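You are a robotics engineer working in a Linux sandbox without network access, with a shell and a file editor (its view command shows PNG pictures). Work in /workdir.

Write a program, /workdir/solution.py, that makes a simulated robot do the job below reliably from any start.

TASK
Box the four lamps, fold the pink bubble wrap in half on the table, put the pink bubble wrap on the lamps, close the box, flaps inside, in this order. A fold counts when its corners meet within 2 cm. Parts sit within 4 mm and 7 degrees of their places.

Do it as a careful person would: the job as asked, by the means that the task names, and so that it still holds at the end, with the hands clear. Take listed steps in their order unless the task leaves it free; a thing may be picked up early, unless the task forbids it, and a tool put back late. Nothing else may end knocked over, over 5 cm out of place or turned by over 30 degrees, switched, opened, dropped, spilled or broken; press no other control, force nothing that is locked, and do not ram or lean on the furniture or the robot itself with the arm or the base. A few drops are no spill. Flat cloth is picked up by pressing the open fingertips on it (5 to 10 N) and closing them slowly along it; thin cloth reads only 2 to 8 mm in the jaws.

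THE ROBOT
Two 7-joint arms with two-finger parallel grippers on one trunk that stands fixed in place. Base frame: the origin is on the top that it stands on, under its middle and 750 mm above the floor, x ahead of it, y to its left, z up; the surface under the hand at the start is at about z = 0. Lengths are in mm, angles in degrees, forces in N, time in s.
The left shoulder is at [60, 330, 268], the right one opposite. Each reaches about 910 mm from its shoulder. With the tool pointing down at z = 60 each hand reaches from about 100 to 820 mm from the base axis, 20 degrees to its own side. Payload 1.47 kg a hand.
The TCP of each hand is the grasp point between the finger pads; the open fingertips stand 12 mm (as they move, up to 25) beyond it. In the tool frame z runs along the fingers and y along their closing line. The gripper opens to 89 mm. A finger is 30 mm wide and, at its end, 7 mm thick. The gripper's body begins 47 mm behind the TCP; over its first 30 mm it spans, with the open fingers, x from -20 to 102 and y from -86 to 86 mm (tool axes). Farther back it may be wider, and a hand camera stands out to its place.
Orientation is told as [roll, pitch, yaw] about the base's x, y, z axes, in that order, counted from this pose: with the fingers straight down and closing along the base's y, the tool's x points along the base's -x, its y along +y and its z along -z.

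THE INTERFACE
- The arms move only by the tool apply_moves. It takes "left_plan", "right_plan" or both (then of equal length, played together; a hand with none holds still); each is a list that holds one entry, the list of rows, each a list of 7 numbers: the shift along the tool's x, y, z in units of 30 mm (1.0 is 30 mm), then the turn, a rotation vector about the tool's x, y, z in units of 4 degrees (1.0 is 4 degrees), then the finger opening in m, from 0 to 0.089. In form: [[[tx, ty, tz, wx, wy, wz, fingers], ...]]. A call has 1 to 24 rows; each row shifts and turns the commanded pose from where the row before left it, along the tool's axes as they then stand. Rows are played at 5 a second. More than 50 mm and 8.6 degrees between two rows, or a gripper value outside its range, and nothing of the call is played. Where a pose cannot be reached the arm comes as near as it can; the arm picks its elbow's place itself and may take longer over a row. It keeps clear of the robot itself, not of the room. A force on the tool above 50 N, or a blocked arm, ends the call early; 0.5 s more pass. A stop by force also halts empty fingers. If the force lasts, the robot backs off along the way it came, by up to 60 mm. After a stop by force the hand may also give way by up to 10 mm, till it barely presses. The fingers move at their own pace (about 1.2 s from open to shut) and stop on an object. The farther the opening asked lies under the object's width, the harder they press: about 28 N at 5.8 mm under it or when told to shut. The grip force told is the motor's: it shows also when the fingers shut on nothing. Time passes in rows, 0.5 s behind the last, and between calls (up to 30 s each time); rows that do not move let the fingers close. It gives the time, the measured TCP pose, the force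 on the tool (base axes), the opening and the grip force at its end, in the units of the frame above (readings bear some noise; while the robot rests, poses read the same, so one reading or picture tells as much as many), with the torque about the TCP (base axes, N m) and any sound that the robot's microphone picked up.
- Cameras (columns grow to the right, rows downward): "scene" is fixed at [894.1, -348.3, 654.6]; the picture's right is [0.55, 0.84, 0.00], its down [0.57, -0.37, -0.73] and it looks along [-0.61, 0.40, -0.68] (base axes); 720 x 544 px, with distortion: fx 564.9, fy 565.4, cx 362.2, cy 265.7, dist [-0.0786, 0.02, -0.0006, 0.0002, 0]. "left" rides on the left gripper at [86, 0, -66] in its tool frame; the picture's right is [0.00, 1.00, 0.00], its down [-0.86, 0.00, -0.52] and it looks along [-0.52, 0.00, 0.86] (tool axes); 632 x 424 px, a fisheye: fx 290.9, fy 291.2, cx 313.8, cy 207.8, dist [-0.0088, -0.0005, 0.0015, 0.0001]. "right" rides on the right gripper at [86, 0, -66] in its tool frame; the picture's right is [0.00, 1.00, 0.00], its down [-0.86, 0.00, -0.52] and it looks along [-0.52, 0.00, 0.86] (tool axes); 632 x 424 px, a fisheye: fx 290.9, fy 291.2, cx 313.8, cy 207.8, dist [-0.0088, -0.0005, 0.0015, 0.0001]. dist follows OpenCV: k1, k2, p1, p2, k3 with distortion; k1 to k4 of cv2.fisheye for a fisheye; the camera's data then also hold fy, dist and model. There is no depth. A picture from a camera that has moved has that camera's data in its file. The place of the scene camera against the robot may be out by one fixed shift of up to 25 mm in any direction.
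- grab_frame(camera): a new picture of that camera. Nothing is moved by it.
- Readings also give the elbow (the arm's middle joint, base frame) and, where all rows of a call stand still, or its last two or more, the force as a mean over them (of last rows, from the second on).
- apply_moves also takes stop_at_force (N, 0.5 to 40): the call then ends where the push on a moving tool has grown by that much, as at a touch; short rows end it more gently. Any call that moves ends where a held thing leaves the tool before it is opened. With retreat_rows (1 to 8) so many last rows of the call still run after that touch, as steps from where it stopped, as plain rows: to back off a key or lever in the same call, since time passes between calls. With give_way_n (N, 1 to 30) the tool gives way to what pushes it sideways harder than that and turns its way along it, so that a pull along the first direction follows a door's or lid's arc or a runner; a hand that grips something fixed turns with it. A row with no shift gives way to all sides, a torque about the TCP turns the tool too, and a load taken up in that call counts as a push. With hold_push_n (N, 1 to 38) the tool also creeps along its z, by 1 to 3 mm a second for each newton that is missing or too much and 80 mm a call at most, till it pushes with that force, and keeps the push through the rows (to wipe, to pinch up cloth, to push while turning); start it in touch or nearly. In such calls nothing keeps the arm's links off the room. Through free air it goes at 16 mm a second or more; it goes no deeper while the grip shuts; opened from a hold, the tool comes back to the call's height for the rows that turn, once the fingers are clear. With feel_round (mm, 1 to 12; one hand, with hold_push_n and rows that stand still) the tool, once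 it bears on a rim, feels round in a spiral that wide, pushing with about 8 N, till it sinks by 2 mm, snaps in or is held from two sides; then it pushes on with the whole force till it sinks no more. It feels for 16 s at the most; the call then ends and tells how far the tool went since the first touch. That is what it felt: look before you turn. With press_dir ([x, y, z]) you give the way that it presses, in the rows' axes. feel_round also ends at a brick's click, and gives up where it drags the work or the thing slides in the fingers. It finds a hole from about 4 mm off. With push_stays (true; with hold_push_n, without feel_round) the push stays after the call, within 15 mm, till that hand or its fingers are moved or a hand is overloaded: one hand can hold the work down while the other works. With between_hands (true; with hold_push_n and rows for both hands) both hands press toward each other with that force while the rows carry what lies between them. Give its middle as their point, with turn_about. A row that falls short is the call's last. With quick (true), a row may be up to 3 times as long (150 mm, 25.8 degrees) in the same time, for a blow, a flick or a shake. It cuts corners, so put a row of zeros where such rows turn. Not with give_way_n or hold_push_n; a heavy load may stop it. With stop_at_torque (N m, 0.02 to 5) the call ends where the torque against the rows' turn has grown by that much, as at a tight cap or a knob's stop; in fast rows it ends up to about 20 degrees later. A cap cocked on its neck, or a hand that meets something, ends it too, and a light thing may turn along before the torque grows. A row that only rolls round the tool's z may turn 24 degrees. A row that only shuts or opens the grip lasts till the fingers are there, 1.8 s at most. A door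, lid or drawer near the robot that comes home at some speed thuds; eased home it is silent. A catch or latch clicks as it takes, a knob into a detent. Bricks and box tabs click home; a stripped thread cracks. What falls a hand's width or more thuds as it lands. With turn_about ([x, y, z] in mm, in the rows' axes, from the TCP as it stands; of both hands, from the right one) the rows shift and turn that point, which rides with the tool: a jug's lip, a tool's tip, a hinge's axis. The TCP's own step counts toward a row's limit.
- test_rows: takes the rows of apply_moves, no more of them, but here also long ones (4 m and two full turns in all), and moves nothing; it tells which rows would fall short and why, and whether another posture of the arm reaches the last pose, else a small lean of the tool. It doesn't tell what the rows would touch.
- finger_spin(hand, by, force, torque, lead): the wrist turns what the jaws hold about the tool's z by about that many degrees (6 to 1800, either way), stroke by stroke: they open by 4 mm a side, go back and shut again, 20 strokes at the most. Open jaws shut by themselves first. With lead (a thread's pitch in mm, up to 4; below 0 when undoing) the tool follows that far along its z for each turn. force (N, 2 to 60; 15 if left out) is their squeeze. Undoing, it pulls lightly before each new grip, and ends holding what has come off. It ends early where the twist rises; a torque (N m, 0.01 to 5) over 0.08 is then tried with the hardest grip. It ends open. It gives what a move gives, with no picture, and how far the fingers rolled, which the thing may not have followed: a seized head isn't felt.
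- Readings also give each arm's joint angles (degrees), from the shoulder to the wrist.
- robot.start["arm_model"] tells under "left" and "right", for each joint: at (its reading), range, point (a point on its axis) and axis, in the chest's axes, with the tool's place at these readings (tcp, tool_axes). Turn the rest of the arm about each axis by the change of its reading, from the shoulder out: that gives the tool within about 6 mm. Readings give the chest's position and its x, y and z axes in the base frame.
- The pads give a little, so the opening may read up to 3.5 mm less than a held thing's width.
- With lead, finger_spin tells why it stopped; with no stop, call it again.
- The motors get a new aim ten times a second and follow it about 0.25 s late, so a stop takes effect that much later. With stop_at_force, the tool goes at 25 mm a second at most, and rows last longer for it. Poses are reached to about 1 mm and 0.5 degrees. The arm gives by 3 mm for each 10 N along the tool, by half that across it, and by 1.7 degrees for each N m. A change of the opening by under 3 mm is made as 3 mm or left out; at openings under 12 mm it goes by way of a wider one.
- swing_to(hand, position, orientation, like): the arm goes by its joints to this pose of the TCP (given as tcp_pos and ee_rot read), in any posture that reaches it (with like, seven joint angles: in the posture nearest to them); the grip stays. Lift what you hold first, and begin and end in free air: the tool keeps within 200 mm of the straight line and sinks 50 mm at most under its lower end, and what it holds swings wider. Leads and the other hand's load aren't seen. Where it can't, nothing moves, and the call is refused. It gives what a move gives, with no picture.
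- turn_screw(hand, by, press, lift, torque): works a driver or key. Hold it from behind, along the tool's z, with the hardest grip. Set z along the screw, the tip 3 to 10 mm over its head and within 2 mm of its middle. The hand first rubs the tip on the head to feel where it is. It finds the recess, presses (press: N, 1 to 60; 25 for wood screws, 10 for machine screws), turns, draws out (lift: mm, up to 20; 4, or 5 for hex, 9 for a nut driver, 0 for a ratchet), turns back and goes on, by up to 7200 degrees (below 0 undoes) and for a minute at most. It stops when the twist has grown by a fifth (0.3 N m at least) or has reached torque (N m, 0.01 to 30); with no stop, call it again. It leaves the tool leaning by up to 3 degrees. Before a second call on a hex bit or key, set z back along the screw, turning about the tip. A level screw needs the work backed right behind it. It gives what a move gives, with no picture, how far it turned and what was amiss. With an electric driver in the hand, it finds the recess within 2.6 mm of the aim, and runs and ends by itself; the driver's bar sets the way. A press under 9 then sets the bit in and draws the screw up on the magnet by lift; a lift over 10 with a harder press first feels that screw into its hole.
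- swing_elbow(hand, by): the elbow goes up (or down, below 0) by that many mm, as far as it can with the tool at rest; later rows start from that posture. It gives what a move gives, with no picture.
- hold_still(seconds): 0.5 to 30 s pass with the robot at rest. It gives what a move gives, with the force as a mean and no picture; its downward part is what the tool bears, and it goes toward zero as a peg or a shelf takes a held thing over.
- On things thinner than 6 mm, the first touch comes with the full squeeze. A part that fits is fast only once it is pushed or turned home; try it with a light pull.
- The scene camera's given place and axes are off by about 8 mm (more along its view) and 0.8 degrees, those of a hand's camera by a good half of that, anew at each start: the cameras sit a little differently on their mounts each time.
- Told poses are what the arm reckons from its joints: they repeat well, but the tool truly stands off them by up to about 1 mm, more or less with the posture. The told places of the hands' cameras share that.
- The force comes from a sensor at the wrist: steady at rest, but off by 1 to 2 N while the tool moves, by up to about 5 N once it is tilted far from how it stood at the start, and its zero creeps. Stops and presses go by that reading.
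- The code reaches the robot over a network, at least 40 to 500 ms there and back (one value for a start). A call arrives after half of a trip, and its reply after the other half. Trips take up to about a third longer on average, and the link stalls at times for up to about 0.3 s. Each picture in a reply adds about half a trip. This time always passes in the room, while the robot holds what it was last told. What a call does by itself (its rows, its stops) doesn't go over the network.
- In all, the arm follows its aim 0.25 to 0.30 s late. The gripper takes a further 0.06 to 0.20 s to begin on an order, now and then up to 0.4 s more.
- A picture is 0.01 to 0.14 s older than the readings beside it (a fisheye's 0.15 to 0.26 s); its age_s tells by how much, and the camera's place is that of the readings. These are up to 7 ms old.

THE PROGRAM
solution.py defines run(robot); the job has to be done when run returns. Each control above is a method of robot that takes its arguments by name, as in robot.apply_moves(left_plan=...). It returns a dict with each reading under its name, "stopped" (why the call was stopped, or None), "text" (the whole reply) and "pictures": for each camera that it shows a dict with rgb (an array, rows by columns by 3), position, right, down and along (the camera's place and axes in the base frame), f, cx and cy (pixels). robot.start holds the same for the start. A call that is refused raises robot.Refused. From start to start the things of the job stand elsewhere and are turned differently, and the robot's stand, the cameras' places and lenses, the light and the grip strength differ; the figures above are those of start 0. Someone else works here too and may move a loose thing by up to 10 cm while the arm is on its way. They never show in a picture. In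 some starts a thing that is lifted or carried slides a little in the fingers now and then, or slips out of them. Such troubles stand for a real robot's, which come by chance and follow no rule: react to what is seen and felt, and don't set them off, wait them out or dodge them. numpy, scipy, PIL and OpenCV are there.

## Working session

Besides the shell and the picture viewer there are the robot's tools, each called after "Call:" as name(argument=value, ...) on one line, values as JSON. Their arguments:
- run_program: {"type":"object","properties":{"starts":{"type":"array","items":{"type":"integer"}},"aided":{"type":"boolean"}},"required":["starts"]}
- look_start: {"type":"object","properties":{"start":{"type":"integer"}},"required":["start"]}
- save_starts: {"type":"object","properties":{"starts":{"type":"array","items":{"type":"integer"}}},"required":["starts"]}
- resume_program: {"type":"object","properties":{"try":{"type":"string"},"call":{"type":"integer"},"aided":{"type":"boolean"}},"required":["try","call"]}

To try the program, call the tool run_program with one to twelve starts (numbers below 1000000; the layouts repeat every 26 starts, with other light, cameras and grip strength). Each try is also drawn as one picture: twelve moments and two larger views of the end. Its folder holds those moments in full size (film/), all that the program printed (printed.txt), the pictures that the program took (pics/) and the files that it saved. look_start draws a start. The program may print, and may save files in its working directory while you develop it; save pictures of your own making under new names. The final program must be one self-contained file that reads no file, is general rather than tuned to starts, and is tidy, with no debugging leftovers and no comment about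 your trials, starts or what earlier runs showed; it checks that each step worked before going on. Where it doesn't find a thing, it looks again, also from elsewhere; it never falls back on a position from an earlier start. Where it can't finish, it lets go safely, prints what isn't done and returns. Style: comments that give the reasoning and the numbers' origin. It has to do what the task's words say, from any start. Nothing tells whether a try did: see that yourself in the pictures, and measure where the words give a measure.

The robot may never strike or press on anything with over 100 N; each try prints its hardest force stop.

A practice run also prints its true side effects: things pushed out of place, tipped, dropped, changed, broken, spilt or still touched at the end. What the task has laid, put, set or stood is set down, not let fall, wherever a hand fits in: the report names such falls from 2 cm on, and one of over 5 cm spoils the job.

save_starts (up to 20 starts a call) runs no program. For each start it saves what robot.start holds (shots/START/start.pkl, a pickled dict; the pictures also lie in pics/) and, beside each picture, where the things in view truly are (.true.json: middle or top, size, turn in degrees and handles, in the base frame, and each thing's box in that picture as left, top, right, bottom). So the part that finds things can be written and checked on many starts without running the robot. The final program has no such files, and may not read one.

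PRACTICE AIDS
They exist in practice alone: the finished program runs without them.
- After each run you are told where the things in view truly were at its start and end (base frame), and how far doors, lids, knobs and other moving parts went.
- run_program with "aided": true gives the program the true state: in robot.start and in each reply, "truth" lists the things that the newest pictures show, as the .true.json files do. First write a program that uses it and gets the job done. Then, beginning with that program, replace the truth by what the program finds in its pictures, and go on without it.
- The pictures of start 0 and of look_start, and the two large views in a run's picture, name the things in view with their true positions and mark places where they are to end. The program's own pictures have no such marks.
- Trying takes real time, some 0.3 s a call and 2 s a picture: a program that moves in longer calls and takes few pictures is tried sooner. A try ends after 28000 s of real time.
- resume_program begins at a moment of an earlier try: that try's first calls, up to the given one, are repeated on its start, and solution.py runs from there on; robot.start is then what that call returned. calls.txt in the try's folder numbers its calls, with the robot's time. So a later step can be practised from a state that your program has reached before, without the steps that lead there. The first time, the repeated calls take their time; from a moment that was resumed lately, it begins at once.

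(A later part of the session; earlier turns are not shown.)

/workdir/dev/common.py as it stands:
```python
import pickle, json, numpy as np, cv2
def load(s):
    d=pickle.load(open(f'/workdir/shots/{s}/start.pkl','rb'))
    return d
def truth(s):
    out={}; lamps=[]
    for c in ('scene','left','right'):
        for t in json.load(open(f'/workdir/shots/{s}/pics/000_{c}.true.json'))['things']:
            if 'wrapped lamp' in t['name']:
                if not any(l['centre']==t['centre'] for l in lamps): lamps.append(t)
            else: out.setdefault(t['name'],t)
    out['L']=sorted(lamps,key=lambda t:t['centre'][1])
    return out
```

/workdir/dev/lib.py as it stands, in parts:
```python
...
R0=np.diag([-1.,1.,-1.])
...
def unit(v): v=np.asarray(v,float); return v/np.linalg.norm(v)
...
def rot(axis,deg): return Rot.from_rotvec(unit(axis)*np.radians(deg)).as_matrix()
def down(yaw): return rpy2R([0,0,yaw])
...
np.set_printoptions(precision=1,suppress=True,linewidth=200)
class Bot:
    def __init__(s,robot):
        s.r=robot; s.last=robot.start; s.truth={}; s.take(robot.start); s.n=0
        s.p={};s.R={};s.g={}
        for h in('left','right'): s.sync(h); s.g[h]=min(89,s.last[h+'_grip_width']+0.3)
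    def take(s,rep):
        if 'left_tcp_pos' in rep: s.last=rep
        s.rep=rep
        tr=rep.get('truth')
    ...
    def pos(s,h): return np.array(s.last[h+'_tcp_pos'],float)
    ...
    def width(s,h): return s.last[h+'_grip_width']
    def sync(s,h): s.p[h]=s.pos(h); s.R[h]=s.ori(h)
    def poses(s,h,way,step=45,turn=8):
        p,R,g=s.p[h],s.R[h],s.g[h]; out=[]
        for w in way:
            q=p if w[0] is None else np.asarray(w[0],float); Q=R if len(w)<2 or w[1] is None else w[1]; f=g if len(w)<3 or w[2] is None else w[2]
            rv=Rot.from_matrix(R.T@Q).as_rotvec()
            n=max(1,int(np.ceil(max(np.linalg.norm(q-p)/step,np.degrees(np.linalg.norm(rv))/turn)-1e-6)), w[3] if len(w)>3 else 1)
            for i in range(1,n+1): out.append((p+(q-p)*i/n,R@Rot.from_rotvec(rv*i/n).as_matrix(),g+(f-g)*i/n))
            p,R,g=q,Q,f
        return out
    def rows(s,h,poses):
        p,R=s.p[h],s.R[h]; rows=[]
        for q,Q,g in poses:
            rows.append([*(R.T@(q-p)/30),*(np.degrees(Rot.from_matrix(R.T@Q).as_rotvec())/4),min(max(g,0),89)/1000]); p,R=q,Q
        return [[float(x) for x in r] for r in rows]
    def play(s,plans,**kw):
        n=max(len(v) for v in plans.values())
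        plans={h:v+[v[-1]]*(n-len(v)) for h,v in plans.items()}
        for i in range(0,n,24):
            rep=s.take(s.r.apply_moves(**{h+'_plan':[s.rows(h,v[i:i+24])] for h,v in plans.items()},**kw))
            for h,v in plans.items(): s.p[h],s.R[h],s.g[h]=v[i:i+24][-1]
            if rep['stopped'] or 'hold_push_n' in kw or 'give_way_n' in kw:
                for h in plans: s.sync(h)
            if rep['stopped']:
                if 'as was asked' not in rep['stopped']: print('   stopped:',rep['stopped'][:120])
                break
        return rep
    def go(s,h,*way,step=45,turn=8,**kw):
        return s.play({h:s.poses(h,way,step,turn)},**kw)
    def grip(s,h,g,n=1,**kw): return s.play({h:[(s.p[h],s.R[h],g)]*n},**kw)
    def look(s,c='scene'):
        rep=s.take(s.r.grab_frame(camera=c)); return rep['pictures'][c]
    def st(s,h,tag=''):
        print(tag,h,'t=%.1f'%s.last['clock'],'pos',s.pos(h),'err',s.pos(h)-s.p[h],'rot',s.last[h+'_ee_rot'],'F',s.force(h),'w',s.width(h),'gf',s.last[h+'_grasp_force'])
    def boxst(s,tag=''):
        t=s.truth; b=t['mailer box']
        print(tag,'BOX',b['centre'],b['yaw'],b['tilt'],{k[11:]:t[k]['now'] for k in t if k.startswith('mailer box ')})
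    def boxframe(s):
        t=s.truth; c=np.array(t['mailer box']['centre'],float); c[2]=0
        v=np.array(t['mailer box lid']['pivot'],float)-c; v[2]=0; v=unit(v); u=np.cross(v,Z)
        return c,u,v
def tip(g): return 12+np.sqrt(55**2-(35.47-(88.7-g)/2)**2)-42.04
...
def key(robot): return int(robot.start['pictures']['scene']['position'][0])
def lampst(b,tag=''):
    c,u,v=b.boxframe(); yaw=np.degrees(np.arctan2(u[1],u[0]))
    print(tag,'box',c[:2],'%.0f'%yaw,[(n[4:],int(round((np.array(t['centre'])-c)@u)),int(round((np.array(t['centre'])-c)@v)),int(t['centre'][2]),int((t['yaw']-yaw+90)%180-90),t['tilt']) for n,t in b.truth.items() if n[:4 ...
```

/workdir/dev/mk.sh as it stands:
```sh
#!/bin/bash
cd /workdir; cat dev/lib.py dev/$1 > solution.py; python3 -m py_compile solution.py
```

View /workdir/runs/011_start9/film.png

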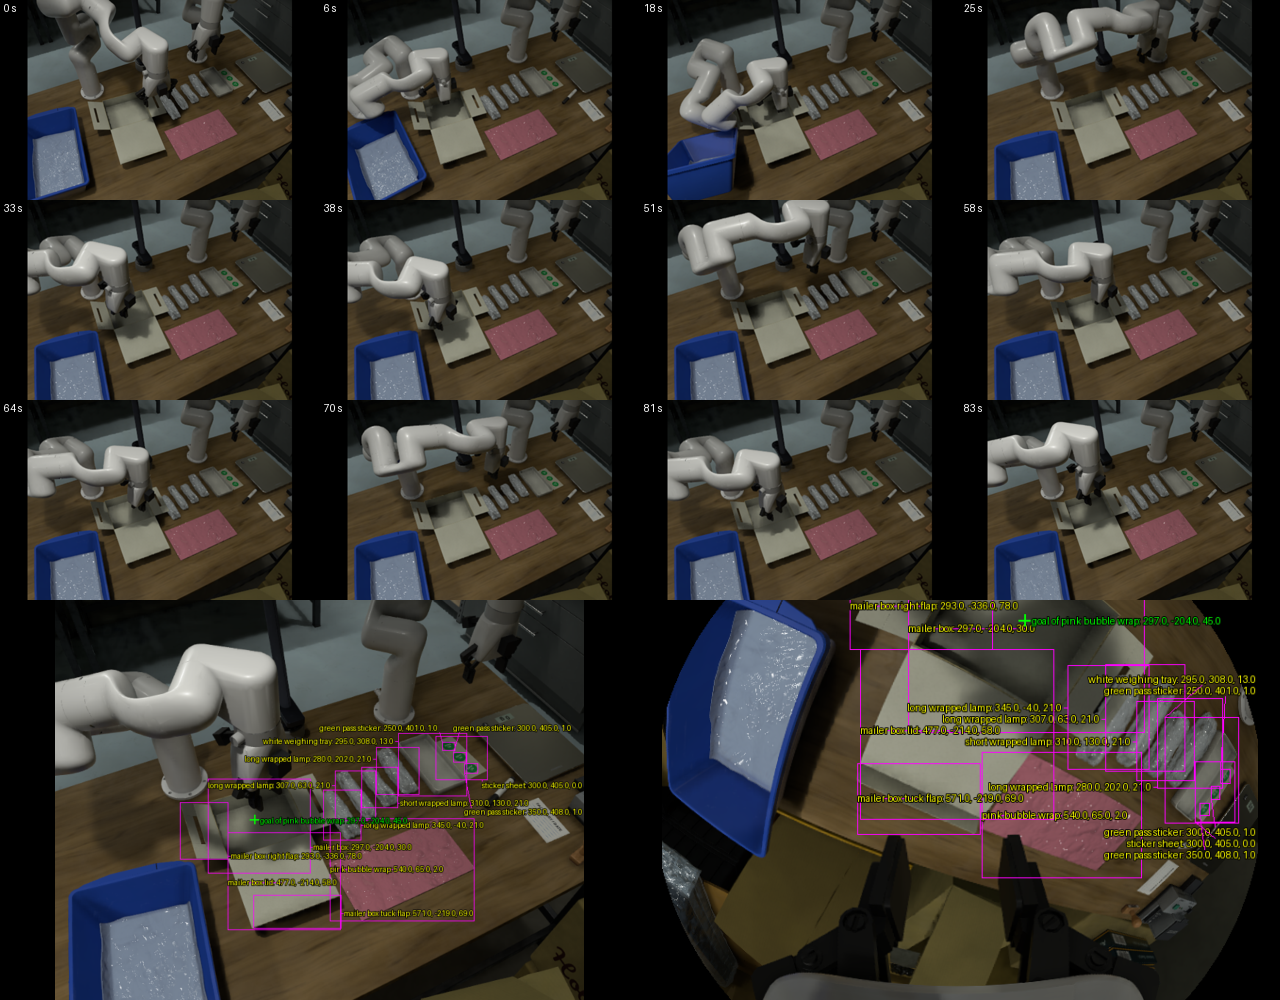

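```bash
cd /workdir; python3 - <<'E'
import sys; sys.path.insert(0,'/workdir/dev')
from common import *
for s in range(0,40):
    d=load(s)
    print(s,d['left_tcp_pos'],d['left_joint angles'],'|',d['right_tcp_pos'],d['right_joint angles'],d['chest position'] if s<3 else '')
E
```

```text
0 [375.1, 270.4, 334.7] [80.0, -51.0, -43.1, 125.3, -32.2, 95.7, -134.1] | [381.6, -88.2, 304.6] [44.6, -15.0, -6.7, 119.8, -1.8, 75.1, -141.4] [-0.2, 0.2, 267.9]
1 [363.1, 146.0, 341.5] [53.5, -25.4, -17.4, 121.5, -7.4, 82.9, -141.4] | [417.8, -200.1, 300.6] [81.1, -32.0, -48.2, 123.1, -23.7, 80.3, -138.2] [-0.1, -0.1, 268.0]
2 [439.3, 243.6, 251.2] [38.2, -17.8, -22.8, 129.8, -7.5, 66.9, -160.8] | [379.8, -95.7, 307.4] [48.2, -16.4, -10.5, 120.4, -3.0, 75.7, -141.0] [-0.2, -0.1, 268.0]
3 [411.7, 210.4, 297.3] [37.9, -21.8, -16.1, 126.2, -6.2, 74.9, -155.6] | [438.0, -150.1, 299.0] [87.0, -21.2, -52.7, 117.2, -17.3, 76.5, -139.5] 
4 [478.7, 428.0, 251.6] [-47.4, -10.0, 32.2, 122.1, 5.8, 66.5, 162.0] | [462.7, 11.7, 257.4] [28.2, 10.5, 13.3, 99.5, -2.5, 70.3, -137.8] 
5 [435.8, 156.2, 277.4] [39.6, -12.7, -13.5, 121.8, -3.1, 70.4, -152.5] | [421.4, -193.0, 258.0] [80.9, -29.1, -50.9, 128.3, -23.4, 72.6, -138.6] 
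6 [347.0, 306.5, 334.2] [62.0, -50.9, -35.0, 130.4, -26.6, 94.2, -143.9] | [461.7, -32.2, 340.9] [24.1, 4.4, 13.1, 93.3, -1.0, 82.4, -142.7] 
7 [342.9, 309.5, 335.9] [55.5, -48.6, -32.0, 130.9, -23.3, 92.9, -148.0] | [461.8, -29.3, 256.0] [20.6, 5.4, 16.9, 106.1, -1.8, 68.7, -141.9] 
8 [392.1, 246.5, 337.5] [82.4, -45.3, -45.1, 122.3, -30.5, 92.7, -134.3] | [453.7, -89.8, 270.5] [25.7, -3.1, 5.5, 113.4, 0.4, 69.6, -148.9] 
9 [366.9, 136.9, 331.0] [63.9, -25.5, -25.1, 122.0, -10.6, 81.6, -137.4] | [446.5, -121.9, 256.0] [41.1, -7.0, -12.2, 119.8, -1.5, 67.0, -150.4] 
10 [336.1, 200.9, 346.1] [51.8, -36.1, -18.5, 127.6, -10.8, 87.2, -142.9] | [378.7, -100.5, 289.8] [48.0, -16.9, -10.8, 123.8, -3.3, 72.9, -141.3] 
11 [371.5, 124.6, 318.7] [54.0, -21.8, -17.1, 122.5, -6.4, 78.4, -140.6] | [357.0, -161.9, 327.2] [59.9, -29.7, -23.2, 125.8, -11.4, 82.1, -138.8] 
12 [442.7, 133.9, 268.9] [55.2, -10.0, -26.2, 119.8, -4.7, 69.2, -149.1] | [403.3, -227.3, 332.8] [77.0, -36.2, -43.6, 121.2, -24.4, 87.3, -139.0] 
13 [415.7, 203.0, 294.6] [83.8, -34.8, -50.1, 124.3, -26.3, 80.6, -136.1] | [386.4, -65.6, 288.2] [37.5, -11.3, 1.4, 119.0, 0.3, 72.3, -141.2] 
14 [398.6, 233.5, 327.0] [36.2, -25.9, -16.0, 124.4, -7.0, 80.7, -157.2] | [374.6, -115.4, 311.3] [49.5, -19.6, -12.8, 122.4, -4.4, 76.8, -141.5] 
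15 [350.6, 173.7, 335.0] [53.0, -30.8, -18.4, 126.1, -9.3, 83.6, -141.9] | [367.4, -135.4, 354.3] [59.1, -23.8, -20.9, 117.7, -8.3, 84.8, -139.4] 
16 [439.7, 144.1, 252.7] [39.8, -10.1, -12.8, 123.4, -2.4, 66.5, -151.9] | [425.6, -181.5, 301.0] [81.7, -27.1, -48.7, 120.9, -20.5, 78.6, -139.5] 
17 [382.5, 260.2, 344.0] [34.0, -30.2, -16.2, 124.6, -8.1, 84.7, -159.3] | [378.6, -101.9, 354.2] [51.8, -17.2, -13.5, 113.3, -4.0, 83.5, -140.6] 
18 [408.1, 219.1, 313.5] [37.2, -23.3, -16.0, 124.7, -6.4, 77.8, -156.2] | [377.9, -103.3, 301.1] [48.5, -17.5, -11.2, 122.4, -3.5, 74.8, -141.3] 
19 [453.0, 281.5, 249.9] [86.8, -43.5, -63.0, 126.2, -38.5, 79.7, -140.2] | [439.2, -144.1, 287.9] [66.1, -13.6, -36.1, 118.5, -8.4, 72.8, -146.8] 
20 [359.7, 483.5, 330.0] [-38.5, -28.1, 8.7, 126.3, 4.1, 81.5, 148.6] | [388.2, 47.2, 322.1] [45.2, 4.1, 3.9, 96.6, -0.3, 79.3, -130.9] 
21 [394.7, 242.5, 308.7] [81.2, -44.6, -46.7, 126.6, -30.9, 87.7, -134.6] | [382.9, -83.9, 301.2] [44.7, -14.3, -6.5, 119.7, -1.7, 74.5, -141.1] 
22 [430.3, 316.0, 276.8] [53.4, -29.5, -42.3, 128.7, -20.1, 75.0, -159.5] | [452.2, -96.8, 263.4] [30.5, -3.7, 0.2, 115.3, 0.1, 68.5, -149.3] 
23 [424.2, 184.9, 298.1] [39.0, -17.5, -15.1, 122.5, -4.6, 74.5, -154.1] | [367.5, -135.1, 336.0] [60.9, -24.5, -22.6, 120.9, -9.3, 82.0, -138.6] 
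24 [393.4, 243.1, 334.1] [35.3, -27.3, -16.0, 124.2, -7.3, 82.3, -158.0] | [447.7, -116.9, 268.2] [37.0, -6.6, -7.8, 117.5, -1.0, 69.1, -150.4] 
25 [400.5, 232.4, 265.1] [36.4, -25.0, -17.5, 133.8, -7.8, 70.5, -156.8] | [433.3, -161.8, 277.7] [82.9, -22.2, -50.8, 121.9, -17.8, 73.4, -140.5] 
26 [314.3, 639.1, 290.3] [-30.8, -15.9, -17.5, 122.2, -4.9, 73.1, 133.8] | [383.8, -78.1, 340.7] [43.8, -13.3, -5.2, 112.4, -1.2, 80.9, -141.0] 
27 [377.9, 103.1, 307.1] [44.5, -17.4, -7.8, 121.5, -2.4, 75.7, -142.3] | [420.9, -193.0, 317.2] [81.6, -30.1, -47.7, 119.7, -22.1, 82.1, -138.7] 
28 [351.2, 173.6, 333.5] [61.9, -32.7, -24.8, 126.3, -13.2, 84.1, -138.0] | [445.6, -124.9, 271.3] [42.2, -7.9, -13.3, 118.1, -2.0, 69.6, -150.3] 
29 [343.8, 187.6, 351.2] [62.7, -35.4, -25.1, 124.8, -14.2, 88.0, -137.7] | [385.7, -66.8, 282.6] [37.5, -11.4, 1.4, 120.0, 0.3, 71.4, -141.3] 
30 [409.7, 437.2, 334.5] [-40.7, -23.4, 18.9, 120.9, 7.5, 81.4, 155.6] | [462.2, -16.6, 336.2] [27.7, 6.3, 11.0, 91.7, -1.2, 82.1, -141.2] 
31 [437.8, 150.1, 271.4] [39.9, -11.6, -13.3, 121.8, -2.8, 69.5, -152.4] | [359.9, -154.4, 319.8] [61.3, -28.7, -24.2, 126.2, -11.5, 80.5, -138.2] 
32 [431.3, 345.5, 281.4] [61.5, -36.4, -50.3, 127.1, -27.6, 79.4, -157.1] | [460.1, -51.0, 268.7] [29.7, 2.1, 5.3, 107.7, -0.2, 70.2, -144.9] 
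33 [410.5, 412.7, 295.2] [-53.3, -28.3, 32.5, 128.0, 15.0, 76.8, 152.6] | [390.0, 35.2, 301.6] [43.0, 2.6, 5.0, 101.9, -0.2, 75.6, -131.9] 
34 [349.2, 176.4, 342.1] [61.8, -33.3, -24.4, 125.3, -13.3, 85.5, -138.0] | [383.2, -84.7, 323.6] [45.5, -14.5, -7.2, 116.2, -1.8, 78.1, -141.0] 
35 [360.6, 151.9, 328.6] [61.6, -28.2, -24.1, 124.4, -11.1, 81.7, -138.1] | [369.6, -129.0, 321.4] [62.7, -23.8, -24.1, 122.5, -9.6, 79.5, -137.8] 
36 [326.1, 216.4, 357.8] [56.8, -40.2, -21.7, 127.1, -13.9, 91.1, -140.5] | [436.4, -154.3, 279.1] [83.2, -20.3, -50.9, 120.8, -16.4, 73.1, -141.0] 
37 [442.5, 136.6, 287.4] [41.2, -10.0, -13.3, 117.6, -2.4, 72.1, -151.2] | [386.5, -253.8, 345.2] [74.9, -42.2, -41.2, 122.2, -26.3, 91.9, -139.1] 
38 [364.0, 144.8, 316.8] [61.4, -26.7, -23.9, 125.4, -10.7, 79.5, -138.2] | [403.1, -227.1, 260.4] [76.8, -37.3, -48.4, 132.3, -27.8, 76.4, -137.9] 
39 [345.9, 183.3, 352.6] [62.6, -34.4, -24.9, 124.0, -13.8, 87.9, -137.9] | [383.1, -80.2, 329.2] [43.3, -13.7, -4.9, 114.6, -1.2, 79.1, -141.2] 
```

```bash
cd /workdir; python3 - <<'E'
s=open('dev/lib.py').read()
a=s.index("    def poses(s,h,way"); b=s.index("    def rows(s,h,poses)")
s=s[:a]+'''    def poses(s,h,way,step=45,turn=8):
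        p,R,g=s.p[h],s.R[h],s.g[h]; out=[]
        q7=s.last[h+'_joint angles'][6]
        yaw,t=split(R); want=azim(h,p,R)+(q7+180 if h=='left' else 180-q7); yaw+=360*round((want-yaw)/360)
        for w in way:
            q=p if w[0] is None else np.asarray(w[0],float); Q=R if len(w)<2 or w[1] is None else w[1]; f=g if len(w)<3 or w[2] is None else w[2]
            yaw2,t2=split(Q); az=azim(h,q,Q)
            yaw2=az+(yaw2-az)%360
            if Q is R: yaw2=yaw
            n=max(1,int(np.ceil(max(np.linalg.norm(q-p)/step,(abs(yaw2-yaw)+np.degrees(np.linalg.norm(t2-t)))/turn)-1e-6)), w[3] if len(w)>3 else 1)
            for i in range(1,n+1):
                k=i/n; out.append((p+(q-p)*k,Rot.from_rotvec(t+(t2-t)*k).as_matrix()@down(yaw+(yaw2-yaw)*k),g+(f-g)*k))
            p,R,g,yaw,t=q,Q,f,yaw2,t2
        return out
'''+s[b:]
s=s.replace("class Bot:",'''BASE={'left':np.array([60,330,0.]),'right':np.array([60,-330,0.])}
def heading(d): return np.degrees(np.arctan2(d[1],d[0]))
def azim(h,p,R=R0): return heading(p-R[:,2]*247-BASE[h])
def split(R):
    ax=np.cross(-Z,R[:,2]); n=np.linalg.norm(ax)
    t=ax/n*np.arctan2(n,-R[2,2]) if n>1e-9 else np.zeros(3)
    x=Rot.from_rotvec(-t).as_matrix()@R[:,0]
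    return heading(-x),t
def easy(h,p,yaw):
    rho=(yaw-azim(h,np.asarray(p,float)))%360
    return yaw if 90<=rho<=270 else yaw+180
def lean(toward,deg): return rot(np.cross(Z,toward),deg)
class Bot:''')
s=s.replace("'gf',s.last[h+'_grasp_force'])","'gf',s.last[h+'_grasp_force'],'q',np.array(s.last[h+'_joint angles']).astype(int))")
s=s.replace("""        v=np.array(t['mailer box lid']['pivot'],float)-c; v[2]=0; v=unit(v); u=np.cross(v,Z)
""","""        a=np.array(t['mailer box lid']['axis'],float); yw=t['mailer box']['yaw']
        u=np.array([np.cos(np.radians(yw)),np.sin(np.radians(yw)),0]); u*=-np.sign(u@a); v=np.cross(Z,u)
""")
s=s.replace("""            if rep['stopped'] or 'hold""","""            for h in plans:
                e=np.linalg.norm(s.pos(h)-s.p[h])
                if e>8 and not rep['stopped'] and 'hold_push_n' not in kw: s.st(h,'SHORT'); raise RuntimeError('short')
            if rep['stopped'] and 'blocked' in rep['stopped']: raise RuntimeError(rep['stopped'])
            if rep['stopped'] or 'hold""")
open('dev/lib.py','w').write(s)
E
cat > dev/steps.py <<'E'
PARK={'left':np.array([330,480,300.]),'right':np.array([330,-480,300.])}
def park(b,hs=('left','right')):
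    b.play({h:b.poses(h,[(np.array([*b.p[h][:2],max(b.p[h][2],250)]),),(PARK[h],down(azim(h,PARK[h])+(120 if h=='left' else -120)))]) for h in hs})
def square(b):
    h='right'
    c,u,v=b.boxframe(); y0=b.truth['table']['top'][1]
    T=np.array([350,y0-245,0]); a0=heading(u); a1=-90
    def pose(cc,a,z):
        vv=np.array([-np.sin(np.radians(a)),np.cos(np.radians(a)),0]); return cc-vv*90+Z*z
    def cost(f): 
        r0=(a0+f-azim(h,pose(c,a0,0)))%360; r1=r0+(a1-a0)-(azim(h,pose(T,a1,0))-azim(h,pose(c,a0,0))); return max(abs(r0-180),abs(r1-180))
    f=min((0,180),key=cost); print('cost',cost(f))
    b.go(h,(pose(c,a0,200),down(a0+f),30),(pose(c,a0,58),)); b.grip(h,0); b.st(h,'wall')
    n=int(abs(a1-a0)/6)+1
    b.go(h,(pose(T,a0,58),),*[(pose(T,a0+(a1-a0)*i/n,58),down(a0+f+(a1-a0)*i/n)) for i in range(1,n+1)],step=20)
    b.grip(h,30); b.go(h,(b.p[h]+Z*100,)); b.boxst('squared'); b.st(h)
def inner(b):
    h='right'
    for k,(du,dv) in enumerate(((1,0),(-1,0),(0,1),(0,-1))):
        c,u,v=b.boxframe(); R=down(easy(h,c,heading(v)))
        d=u*du+v*dv
        b.go(h,(c+Z*(130 if k==0 else 45),R,0),(c+d*50+Z*45,))
        if k==0:
            b.go(h,(c+d*50+Z*32,),); b.go(h,(c+d*50+Z*20,),step=2,stop_at_force=2); b.st(h,'floor'); b.go(h,(c+d*50+Z*45,))
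        b.go(h,(c+d*(90 if du else 78)+Z*45,),step=8); c2,_,_=b.boxframe(); print('wall',du,dv,'tcp from centre %.1f'%((b.pos(h)-c2)@d),'moved %.1f'%((c2-c)@d))
    b.go(h,(c+Z*45,),(c+Z*150,))
def lamp(b,n,uu,zr=0,tipz=13):
    L=b.truth[n]; p=np.array(L['centre'],float); w=L['size'][0]; c,u,v=b.boxframe(); q=c+u*uu
    h=min(BASE,key=lambda h:max(np.linalg.norm((p-BASE[h])[:2]),np.linalg.norm(q-BASE[h])))
    o='left' if h=='right' else 'right'
    if np.linalg.norm(b.p[o]-PARK[o])>5: park(b,[o])
    b.go(h,([*b.p[h][:2],150],),([p[0],p[1],150],down(easy(h,p,L['yaw']+90)),w+14),([p[0],p[1],tipz+tip(w)],))
    b.grip(h,0); wd=b.width(h)
    b.go(h,([p[0],p[1],130],),(q+Z*130,down(easy(h,q,heading(v)))),(q+Z*(tipz+tip(w)+62),))
    b.go(h,(q+Z*(tipz+tip(w)+4+zr),),step=5,stop_at_force=3); b.st(h,n); lampst(b)
    b.grip(h,wd+7); lampst(b,'open')
    b.go(h,(b.p[h]+Z*60,),step=15); lampst(b)
    return h
def spread(b,h,uu,g):
    c,u,v=b.boxframe(); q=c+u*uu
    b.go(h,(q+Z*95,None,0)); b.go(h,(q+Z*38,),step=6,stop_at_force=5); b.st(h,'in')
    b.go(h,(None,None,g,10)); b.st(h,'spread'); lampst(b); b.go(h,(None,None,g-8,2),(b.p[h]+Z*70,)); lampst(b)
def lamps(b):
    h=lamp(b,'lamp170',57); h=lamp(b,'lamp158',-57)
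    spread(b,h,0,76)
    h=lamp(b,'lamp171',12)
    spread(b,h,-27,20)
    c,u,v=b.boxframe(); q=c-u*20
    b.go(h,(q+Z*95,None,20),(q+Z*38,),(None,None,37,6)); b.st(h,'spread'); lampst(b); b.go(h,(None,None,28,2),(b.p[h]+Z*70,)); lampst(b)
    h=lamp(b,'lamp134',-20,8)
    b.look(h)
E
cat dev/steps.py > dev/e9.py; cat >> dev/e9.py <<'E'
def run(robot):
    b=Bot(robot); b.look('left'); b.look('right'); park(b); b.st('left'); b.st('right'); square(b)
    if key(robot)==894: inner(b)
    b.look(); lamps(b); park(b)
E
dev/mk.sh e9.py
```

```text
(no output)
```

Call:
run_program(starts=[0,12], aided=true)

```text
start 0: the program ran to its end; ended at 125 s after 57 calls; force stops 1, the hardest at 50 N; side effects: none; picture: runs/012_start0/film.png
truly, at the start (base frame, mm): mailer box middle [399.0, -199.0, 30.0], turned -13.0 degrees; long wrapped lamp middle [286.0, 256.0, 21.0], turned -87.0 degrees; short wrapped lamp middle [324.0, 176.0, 21.0], turned -92.0 degrees; long wrapped lamp middle [296.0, 108.0, 21.0], turned -88.0 degrees; long wrapped lamp middle [316.0, -1.0, 21.0], turned -100.0 degrees; pink bubble wrap middle [540.0, 115.0, 2.0], its own corners [[458.0, 270.0, 2.0], [458.0, -40.0, 3.0], [622.0, -40.0, 2.0], [622.0, 270.0, 2.0]], 100% lying open; table top [350.0, 50.0, 0.0], turned -90.0 degrees; lamps top [399.0, -199.0, 45.0], turned -13.0 degrees; mailer box lid middle [440.0, -23.0, 60.0], turned to 180.9 degrees (shut 0.0, open 180.0); mailer box left flap middle [266.0, -165.0, 58.0], turned to 180.1 degrees (shut 0.0, open 180.0); mailer box tuck flap middle [460.0, 68.0, 74.0], turned to 68.0 degrees (shut 90.0, open 0.0); mailer box right flap middle [529.0, -226.0, 76.0], turned to 152.1 degrees (shut 0.0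, open 180.0); white weighing tray middle [295.0, 358.0, 13.0], turned -90.0 degrees; green pass sticker middle [350.0, 459.0, 1.0], turned -70.0 degrees; green pass sticker middle [300.0, 455.0, 1.0], turned -80.0 degrees; sticker sheet middle [300.0, 455.0, 0.0], turned -86.0 degrees
truly, at the end (base frame, mm): mailer box middle [343.0, -198.0, 30.0], turned -91.0 degrees; long wrapped lamp middle [339.0, -270.0, 24.0], turned -91.0 degrees; short wrapped lamp middle [343.0, -178.0, 24.0], turned -94.0 degrees; long wrapped lamp middle [343.0, -220.0, 24.0], turned -95.0 degrees; long wrapped lamp middle [317.0, -17.0, 21.0], turned -96.0 degrees; pink bubble wrap middle [540.0, 115.0, 2.0], its own corners [[458.0, 270.0, 2.0], [458.0, -40.0, 3.0], [622.0, -40.0, 2.0], [622.0, 270.0, 2.0]], 100% lying open; table top [350.0, 50.0, 0.0], turned -90.0 degrees; lamps top [343.0, -198.0, 45.0], turned -91.0 degrees; blue bin middle [400.0, -532.0, 65.0], turned -96.0 degrees; mailer box right flap middle [343.0, -331.0, 75.0], turned to 152.9 degrees (shut 0.0, open 180.0); large bubble wrap sheet middle [411.0, -534.0, 24.0], its own corners [[285.0, -423.0, 43.0], [256.0, -614.0, 37.0], [549.0, -644.0, 39.0], [559.0, -452.0, 39.0]], 89% lying open; green pass sticker middle [350.0, 459.0, 1.0], turned -70.0 degrees; green pass sticker middle [300.0, 455.0, 1.0], turned -80.0 degrees; sticker sheet middle [300.0, 455.0, 0.0], turned -86.0 degrees; small bubble wrap sheet middle [417.0, -534.0, 15.0], its own corners [[281.0, -435.0, 15.0], [265.0, -606.0, 15.0], [553.0, -633.0, 14.0], [570.0, -462.0, 15.0]], 100% lying open; small bubble wrap sheet middle [407.0, -532.0, 10.0], its own corners [[272.0, -431.0, 10.0], [254.0, -602.0, 10.0], [542.0, -633.0, 10.0],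 [560.0, -462.0, 10.0]], 100% lying open
truly, parts that move: mailer box lid turns from 0 (shut) to 180 (open) degrees: 180.9 at the start, 180.9 to 194 on the way, 194 at the end; mailer box left flap turns from 0 (shut) to 180 (open) degrees: 180.1 at the start, 180.1 to 195 on the way, 191.9 at the end; mailer box tuck flap turns from 90 (shut) to 0 (open) degrees: 68 at the start, 67.9 to 68 on the way, 67.9 at the end; mailer box right flap turns from 0 (shut) to 180 (open) degrees: 152.1 at the start, 152.1 to 152.9 on the way, 152.9 at the end; parcel scale tare button slides from 0 (shut) to 2 (open) mm: -0 at the start, -0 to -0 on the way, -0 at the end
 measured one
lamp158 right t=66.4 pos [ 346.1 -141.5   39. ] err [ 0.1 -1.5 -0.4] rot [0.0, 0.2, 180.0] F [0.2 0.2 0.3] w 31.9 gf 18.6 q [  6   0  27 155   0  25  33]
 box [ 343. -195.] -92 [('170', 54, -2, 24, 0, 0)]
open box [ 343. -195.] -92 [('170', 54, -2, 24, 0, 0)]
 box [ 343. -195.] -92 [('170', 54, -2, 24, 0, 0)]
in right t=73.8 pos [ 342.6 -196.2   37.7] err [-0.4 -1.2 -0.3] rot [0.1, 0.1, -179.9] F [0.  0.6 0.1] w 0.0 gf 22.9 q [  4  -5  22 161   5  24  21]
spread right t=79.0 pos [ 342.9 -195.9   37.7] err [-0.1 -0.9 -0.3] rot [0.0, 0.2, -179.9] F [-0.1  0.9  0.1] w 76.0 gf 0.0 q [  4  -5  22 161   5  24  21]
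 box [ 343. -198.] -91 [('170', 72, -3, 24, 0, 0)]
 box [ 343. -198.] -91 [('170', 72, -3, 24, 0, 0)]
lamp171 right t=91.5 pos [ 343.1 -210.8   41. ] err [ 0.3 -0.8  0.2] rot [0.0, 0.1, 179.0] F [ 0.   0.5 -0.4] w 34.0 gf 27.9 q [  1  -7  23 162   7  25  18]
 box [ 343. -198.] -91 [('170', 72, -3, 24, 0, 0), ('171', 13, 0, 26, -2, 0)]
open box [ 343. -198.] -91 [('170', 72, -3, 24, 0, 0), ('171', 13, 1, 24, -2, 0)]
 box [ 343. -198.] -91 [('170', 72, -3, 24, 0, 0), ('171', 13, 1, 24, -2, 0)]
in right t=98.7 pos [ 343.8 -171.9   38.2] err [ 0.3 -0.9  0.2] rot [0.0, 0.1, 179.0] F [0.  0.4 0.4] w 0.0 gf 18.6 q [  2  -3  27 158   4  24  27]
spread right t=101.4 pos [ 343.8 -172.    38.2] err [ 0.3 -1.   0.2] rot [0.0, 0.1, 179.0] F [0.  0.6 0.4] w 19.9 gf 0.0 q [  2  -3  27 158   4  24  27]
 box [ 343. -198.] -91 [('170', 72, -3, 24, 0, 0), ('171', 16, 0, 24, -3, 0)]
 box [ 343. -198.] -91 [('170', 72, -3, 24, 0, 0), ('171', 16, 0, 24, -3, 0)]
   stopped: stopped in row 4 (right hand): the force on the tool passed its limit at 50 N (the readings are from after the stop); th
spread right t=104.7 pos [ 344.3 -179.1   57.5] err [0. 0. 0.] rot [0.3, -0.2, 178.9] F [-1.6  0.   4.9] w 23.2 gf 0.1 q [  3  -8  26 158   7  29  23]
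 box [ 343. -198.] -91 [('170', 72, -3, 24, 0, 0), ('171', 16, 0, 24, -3, 0)]
 box [ 343. -198.] -91 [('170', 72, -3, 24, 0, 0), ('171', 19, 0, 24, -2, 0)]
lamp134 right t=118.6 pos [ 343.9 -177.7   61.9] err [0. 0. 0.] rot [-0.1, -0.2, 179.2] F [-0.3  0.2 -0.2] w 39.5 gf 26.5 q [  0  -9  29 158   9  30  21]
 box [ 343. -198.] -91 [('170', 72, -3, 24, 0, 0), ('134', -20, 1, 46, -1, 0), ('171', 20, 0, 24, -2, 0)]
open box [ 343. -198.] -91 [('170', 72, -3, 24, 0, 0), ('134', -20, 0, 24, -3, 0), ('171', 22, 0, 24, -4, 0)]
 box [ 343. -198.] -91 [('170', 72, -3, 24, 0, 0), ('134', -20, 0, 24, -3, 0), ('171', 22, 0, 24, -4, 0)]

start 12: the program ran to its end; ended at 103 s after 46 calls; force stops 0; side effects: none; picture: runs/012_start12/film.png
truly, at the start (base frame, mm): mailer box middle [466.0, -271.0, 30.0], turned 76.0 degrees; long wrapped lamp middle [325.0, 148.0, 21.0], turned -92.0 degrees; short wrapped lamp middle [341.0, 75.0, 21.0], turned -95.0 degrees; long wrapped lamp middle [318.0, 11.0, 21.0], turned -89.0 degrees; long wrapped lamp middle [225.0, -91.0, 21.0], turned -67.0 degrees; pink bubble wrap middle [540.0, 15.0, 2.0], its own corners [[458.0, 170.0, 2.0], [457.0, -140.0, 3.0], [622.0, -140.0, 2.0], [623.0, 170.0, 2.0]], 100% lying open; table top [350.0, -50.0, 0.0], turned -90.0 degrees; lamps top [466.0, -271.0, 45.0], turned 76.0 degrees; mailer box right flap middle [497.0, -142.0, 76.0], turned to 152.1 degrees (shut 0.0, open 180.0); mailer box lid middle [292.0, -226.0, 60.0], turned to 180.9 degrees (shut 0.0, open 180.0); white weighing tray middle [295.0, 258.0, 13.0], turned -90.0 degrees; mailer box left flap middle [430.0, -403.0, 58.0], turned to 180.1 degrees (shut 0.0, open 180.0); mailer box tuck flap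 middle [201.0, -204.0, 74.0], turned to 68.0 degrees (shut 90.0, open 0.0); marker pen middle [460.0, 370.0, 9.0], turned -70.0 degrees; green pass sticker middle [350.0, 358.0, 1.0], turned -70.0 degrees; green pass sticker middle [300.0, 355.0, 1.0], turned -80.0 degrees
truly, at the end (base frame, mm): mailer box middle [348.0, -282.0, 30.0], turned -90.0 degrees; long wrapped lamp middle [348.0, -354.0, 24.0], turned -88.0 degrees; short wrapped lamp middle [347.0, -264.0, 24.0], turned -92.0 degrees; long wrapped lamp middle [348.0, -311.0, 24.0], turned -91.0 degrees; long wrapped lamp middle [347.0, -210.0, 24.0], turned -86.0 degrees; pink bubble wrap middle [540.0, 15.0, 2.0], its own corners [[458.0, 170.0, 2.0], [457.0, -140.0, 3.0], [622.0, -140.0, 2.0], [623.0, 170.0, 2.0]], 100% lying open; table top [350.0, -50.0, 0.0], turned -90.0 degrees; lamps top [348.0, -282.0, 45.0], turned -90.0 degrees; mailer box right flap middle [350.0, -415.0, 76.0], turned to 152.4 degrees (shut 0.0, open 180.0); parcel scale tare button middle [238.0, 491.0, 19.0], slid to -0.0 (shut 0.0, open 2.0); blue bin middle [399.0, -632.0, 65.0], turned -96.0 degrees; parcel scale middle [345.0, 565.0, 9.0], turned -90.0 degrees; green pass sticker middle [350.0, 358.0, 1.0], turned -70.0 degrees; green pass sticker middle [300.0, 355.0, 1.0], turned -80.0 degrees; sticker sheet middle [300.0, 355.0, 0.0], turned -86.0 degrees; large bubble wrap sheet middle [411.0, -634.0, 24.0], its own corners [[285.0, -523.0, 43.0], [255.0, -714.0, 37.0], [549.0, -744.0, 39.0], [559.0, -552.0, 39.0]], 89% lying open
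truly, parts that move: mailer box right flap turns from 0 (shut) to 180 (open) degrees: 152.1 at the start, 152.1 to 152.4 on the way, 152.4 at the end; mailer box lid turns from 0 (shut) to 180 (open) degrees: 180.9 at the start, 180.9 to 185.8 on the way, 185.8 at the end; mailer box left flap turns from 0 (shut) to 180 (open) degrees: 180.1 at the start, 180.1 to 180.5 on the way, 180.5 at the end; mailer box tuck flap turns from 90 (shut) to 0 (open) degrees: 68 at the start, 68 to 70.6 on the way, 69.8 at the end; parcel scale tare button slides from 0 (shut) to 2 (open) mm: -0 at the start, -0 to -0 on the way, -0 at the end
 2, 0), ('158', -58, -1, 24, 1, 0)]
 box [ 350. -292.] -90 [('170', 56, 0, 24, 2, 0), ('158', -57, -1, 24, 1, 0)]
in right t=54.3 pos [ 349.4 -292.2   38.5] err [-0.6 -0.2  0.5] rot [-0.1, 0.2, -179.9] F [-0.3  0.   0.2] w 0.0 gf 22.6 q [ 29 -10 -24 165 -10  24  14]
spread right t=59.1 pos [ 349.3 -292.3   38.2] err [-0.7 -0.3  0.2] rot [-0.1, 0.2, -179.9] F [-0.1  0.1  0.3] w 74.8 gf 0.0 q [ 29 -10 -24 165 -10  24  14]
 box [ 349. -291.] -89 [('170', 73, 0, 24, 1, 1), ('158', -73, -1, 24, 4, 2)]
 box [ 349. -291.] -89 [('170', 73, 0, 24, 1, 0), ('158', -73, -1, 24, 4, 0)]
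lamp171 right t=71.3 pos [ 349.1 -303.2   41.4] err [-0.1 -0.2  0.6] rot [-0.1, 0.3, -179.3] F [-0.2  0.1  0.5] w 33.6 gf 27.8 q [ 28 -11 -26 165 -11  25  12]
 box [ 349. -291.] -89 [('170', 73, 0, 24, 1, 0), ('171', 12, 0, 24, -2, 0), ('158', -73, -1, 24, 4, 0)]
open box [ 349. -291.] -89 [('170', 73, 0, 24, 1, 0), ('171', 12, 0, 24, -2, 0), ('158', -73, -1, 24, 4, 0)]
 box [ 349. -291.] -89 [('170', 73, 0, 24, 1, 0), ('171', 12, 0, 24, -2, 0), ('158', -73, -1, 24, 4, 0)]
in right t=78.3 pos [ 348.2 -263.9   38.6] err [-0.3  0.1  0.6] rot [-0.1, 0.3, -178.8] F [-0.1  0.1  0.2] w 0.0 gf 20.8 q [ 31  -9 -20 164  -7  24  17]
spread right t=81.5 pos [ 347.9 -264.3   38.9] err [-0.6 -0.3  0.9] rot [0.0, 0.2, -179.1] F [-0.2 -0.9  0.4] w 20.8 gf 0.0 q [ 31  -9 -20 164  -7  24  17]
 box [ 348. -287.] -90 [('170', 73, 1, 24, 2, 0), ('171', 19, 1, 24, -1, 0), ('158', -73, -1, 24, 5, 0)]
 box [ 348. -287.] -90 [('170', 73, 1, 24, 2, 0), ('171', 19, 1, 24, -1, 0), ('158', -73, -1, 24, 5, 0)]
spread right t=85.6 pos [ 347.5 -267.4   39.2] err [-0.5 -0.4  1.2] rot [0.1, 0.4, -178.9] F [ 0.  -0.2  0.1] w 36.0 gf 0.0 q [ 31  -9 -21 164  -9  24  17]
 box [ 348. -284.] -90 [('170', 72, 0, 24, 2, 0), ('171', 32, 1, 24, -1, 0), ('158', -73, -1, 24, 4, 0)]
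 box [ 348. -284.] -90 [('170', 72, 0, 24, 2, 0), ('171', 31, 1, 24, -1, 0), ('158', -73, -1, 24, 4, 0)]
lamp134 right t=98.4 pos [ 348.2 -264.1   50.1] err [0. 0. 0.] rot [-0.3, 0.2, 179.9] F [ 0.  -0.2 -0.4] w 39.2 gf 25.5 q [ 30 -12 -19 164  -8  27  18]
 box [ 348. -283.] -90 [('170', 72, 0, 24, 2, 0), ('134', -19, 0, 32, -2, 0), ('171', 31, 1, 24, -2, 0), ('158', -73, -1, 24, 4, 0)]
open box [ 348. -282.] -90 [('170', 72, 0, 24, 2, 0), ('134', -18, -1, 24, -2, 0), ('171', 32, 1, 24, -2, 2), ('158', -74, -1, 25, 4, 2)]
 box [ 348. -282.] -90 [('170', 72, 0, 24, 2, 0), ('134', -18, -1, 24, -2, 0), ('171', 29, 0, 24, -1, 0), ('158', -72, -1, 24, 4, 0)]
```

```bash
cd /workdir; head -12 runs/012_start0/printed.txt;  head -6 runs/012_start12/printed.txt
```

```text
 left t=5.3 pos [329.8 480.7 300.6] err [-0.2  0.7  0.6] rot [0.3, 0.2, 149.0] F [-0.1 -0.2  0. ] w 88.7 gf 0.1 q [ 24 -45 -37 133 -25  85 -33]
 right t=5.3 pos [ 329.6 -480.6  300.9] err [-0.4 -0.6  0.9] rot [-0.2, 0.1, -149.0] F [-0.2  0.2  0.2] w 88.7 gf 0.0 q [ -6 -35 -17 134  -9  79 -49]
cost 124.01934998982645
wall right t=9.5 pos [ 378.3 -285.9   58.7] err [-0.5  0.8  0.7] rot [-0.1, -0.1, 167.0] F [0.2 0.4 0.2] w 2.9 gf 25.3 q [ -5  -8  14 158   4  29  17]
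squared BOX [349.0, -195.0, 30.0] -90.0 0 {'lid': 181.1, 'left flap': 180.2, 'tuck flap': 68.0, 'right flap': 152.2}
 right t=16.3 pos [ 260.  -195.   159.3] err [0.  0.  1.3] rot [-0.2, -0.2, 90.2] F [ 0.1 -0.2  0.4] w 30.0 gf 0.0 q [  2 -51  30 164  26  65 101]
floor right t=22.7 pos [ 349.1 -244.5   27.2] err [0. 0. 0.] rot [0.2, 0.1, -179.8] F [0.3 0.3 0.6] w 0.0 gf 22.0 q [  5  -4  11 163   2  21  14]
wall 1 0 tcp from centre 84.3 moved 6.0
wall -1 0 tcp from centre 83.8 moved 6.0
wall 0 1 tcp from centre 73.0 moved 5.0
wall 0 -1 tcp from centre 72.2 moved 6.0
lamp170 right t=51.7 pos [ 346.8 -251.3   42.2] err [0. 0. 0.] rot [-0.3, -0.3, 180.0] F [0.2 0.2 1.1] w 46.4 gf 25.1 q [  4  -9  11 163   5  25  11]
 left t=4.9 pos [329.8 480.2 298.7] err [-0.2  0.2 -1.3] rot [0.0, -0.1, 149.0] F [ 0.  -0.4  0.1] w 88.8 gf 0.0 q [  4 -37 -25 135 -15  80 -44]
 right t=4.9 pos [ 330.2 -480.1  299.8] err [ 0.2 -0.1 -0.2] rot [0.1, 0.1, -149.1] F [-0.6  0.1  0.2] w 88.8 gf 0.1 q [ 18 -43 -34 134 -22  83 -36]
cost 99.92624550665171
wall right t=9.4 pos [ 553.2 -292.4   57.9] err [-0.1  0.4 -0.1] rot [0.0, 0.0, -103.9] F [-0.5  0.1  0.2] w 2.8 gf 25.1 q [ 39  23 -35 121  21  40 -87]
squared BOX [350.0, -294.0, 30.0] -90.0 0 {'right flap': 152.2, 'lid': 182.8, 'left flap': 180.3, 'tuck flap': 68.0}
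 right t=20.6 pos [ 259.6 -294.9  157.4] err [-0.4  0.1 -0.6] rot [-0.3, 0.0, 90.1] F [ 0.1 -0.1 -0.1] w 30.0 gf 0.1 q [ 21 -58 -12 170 -11  67 109]
```

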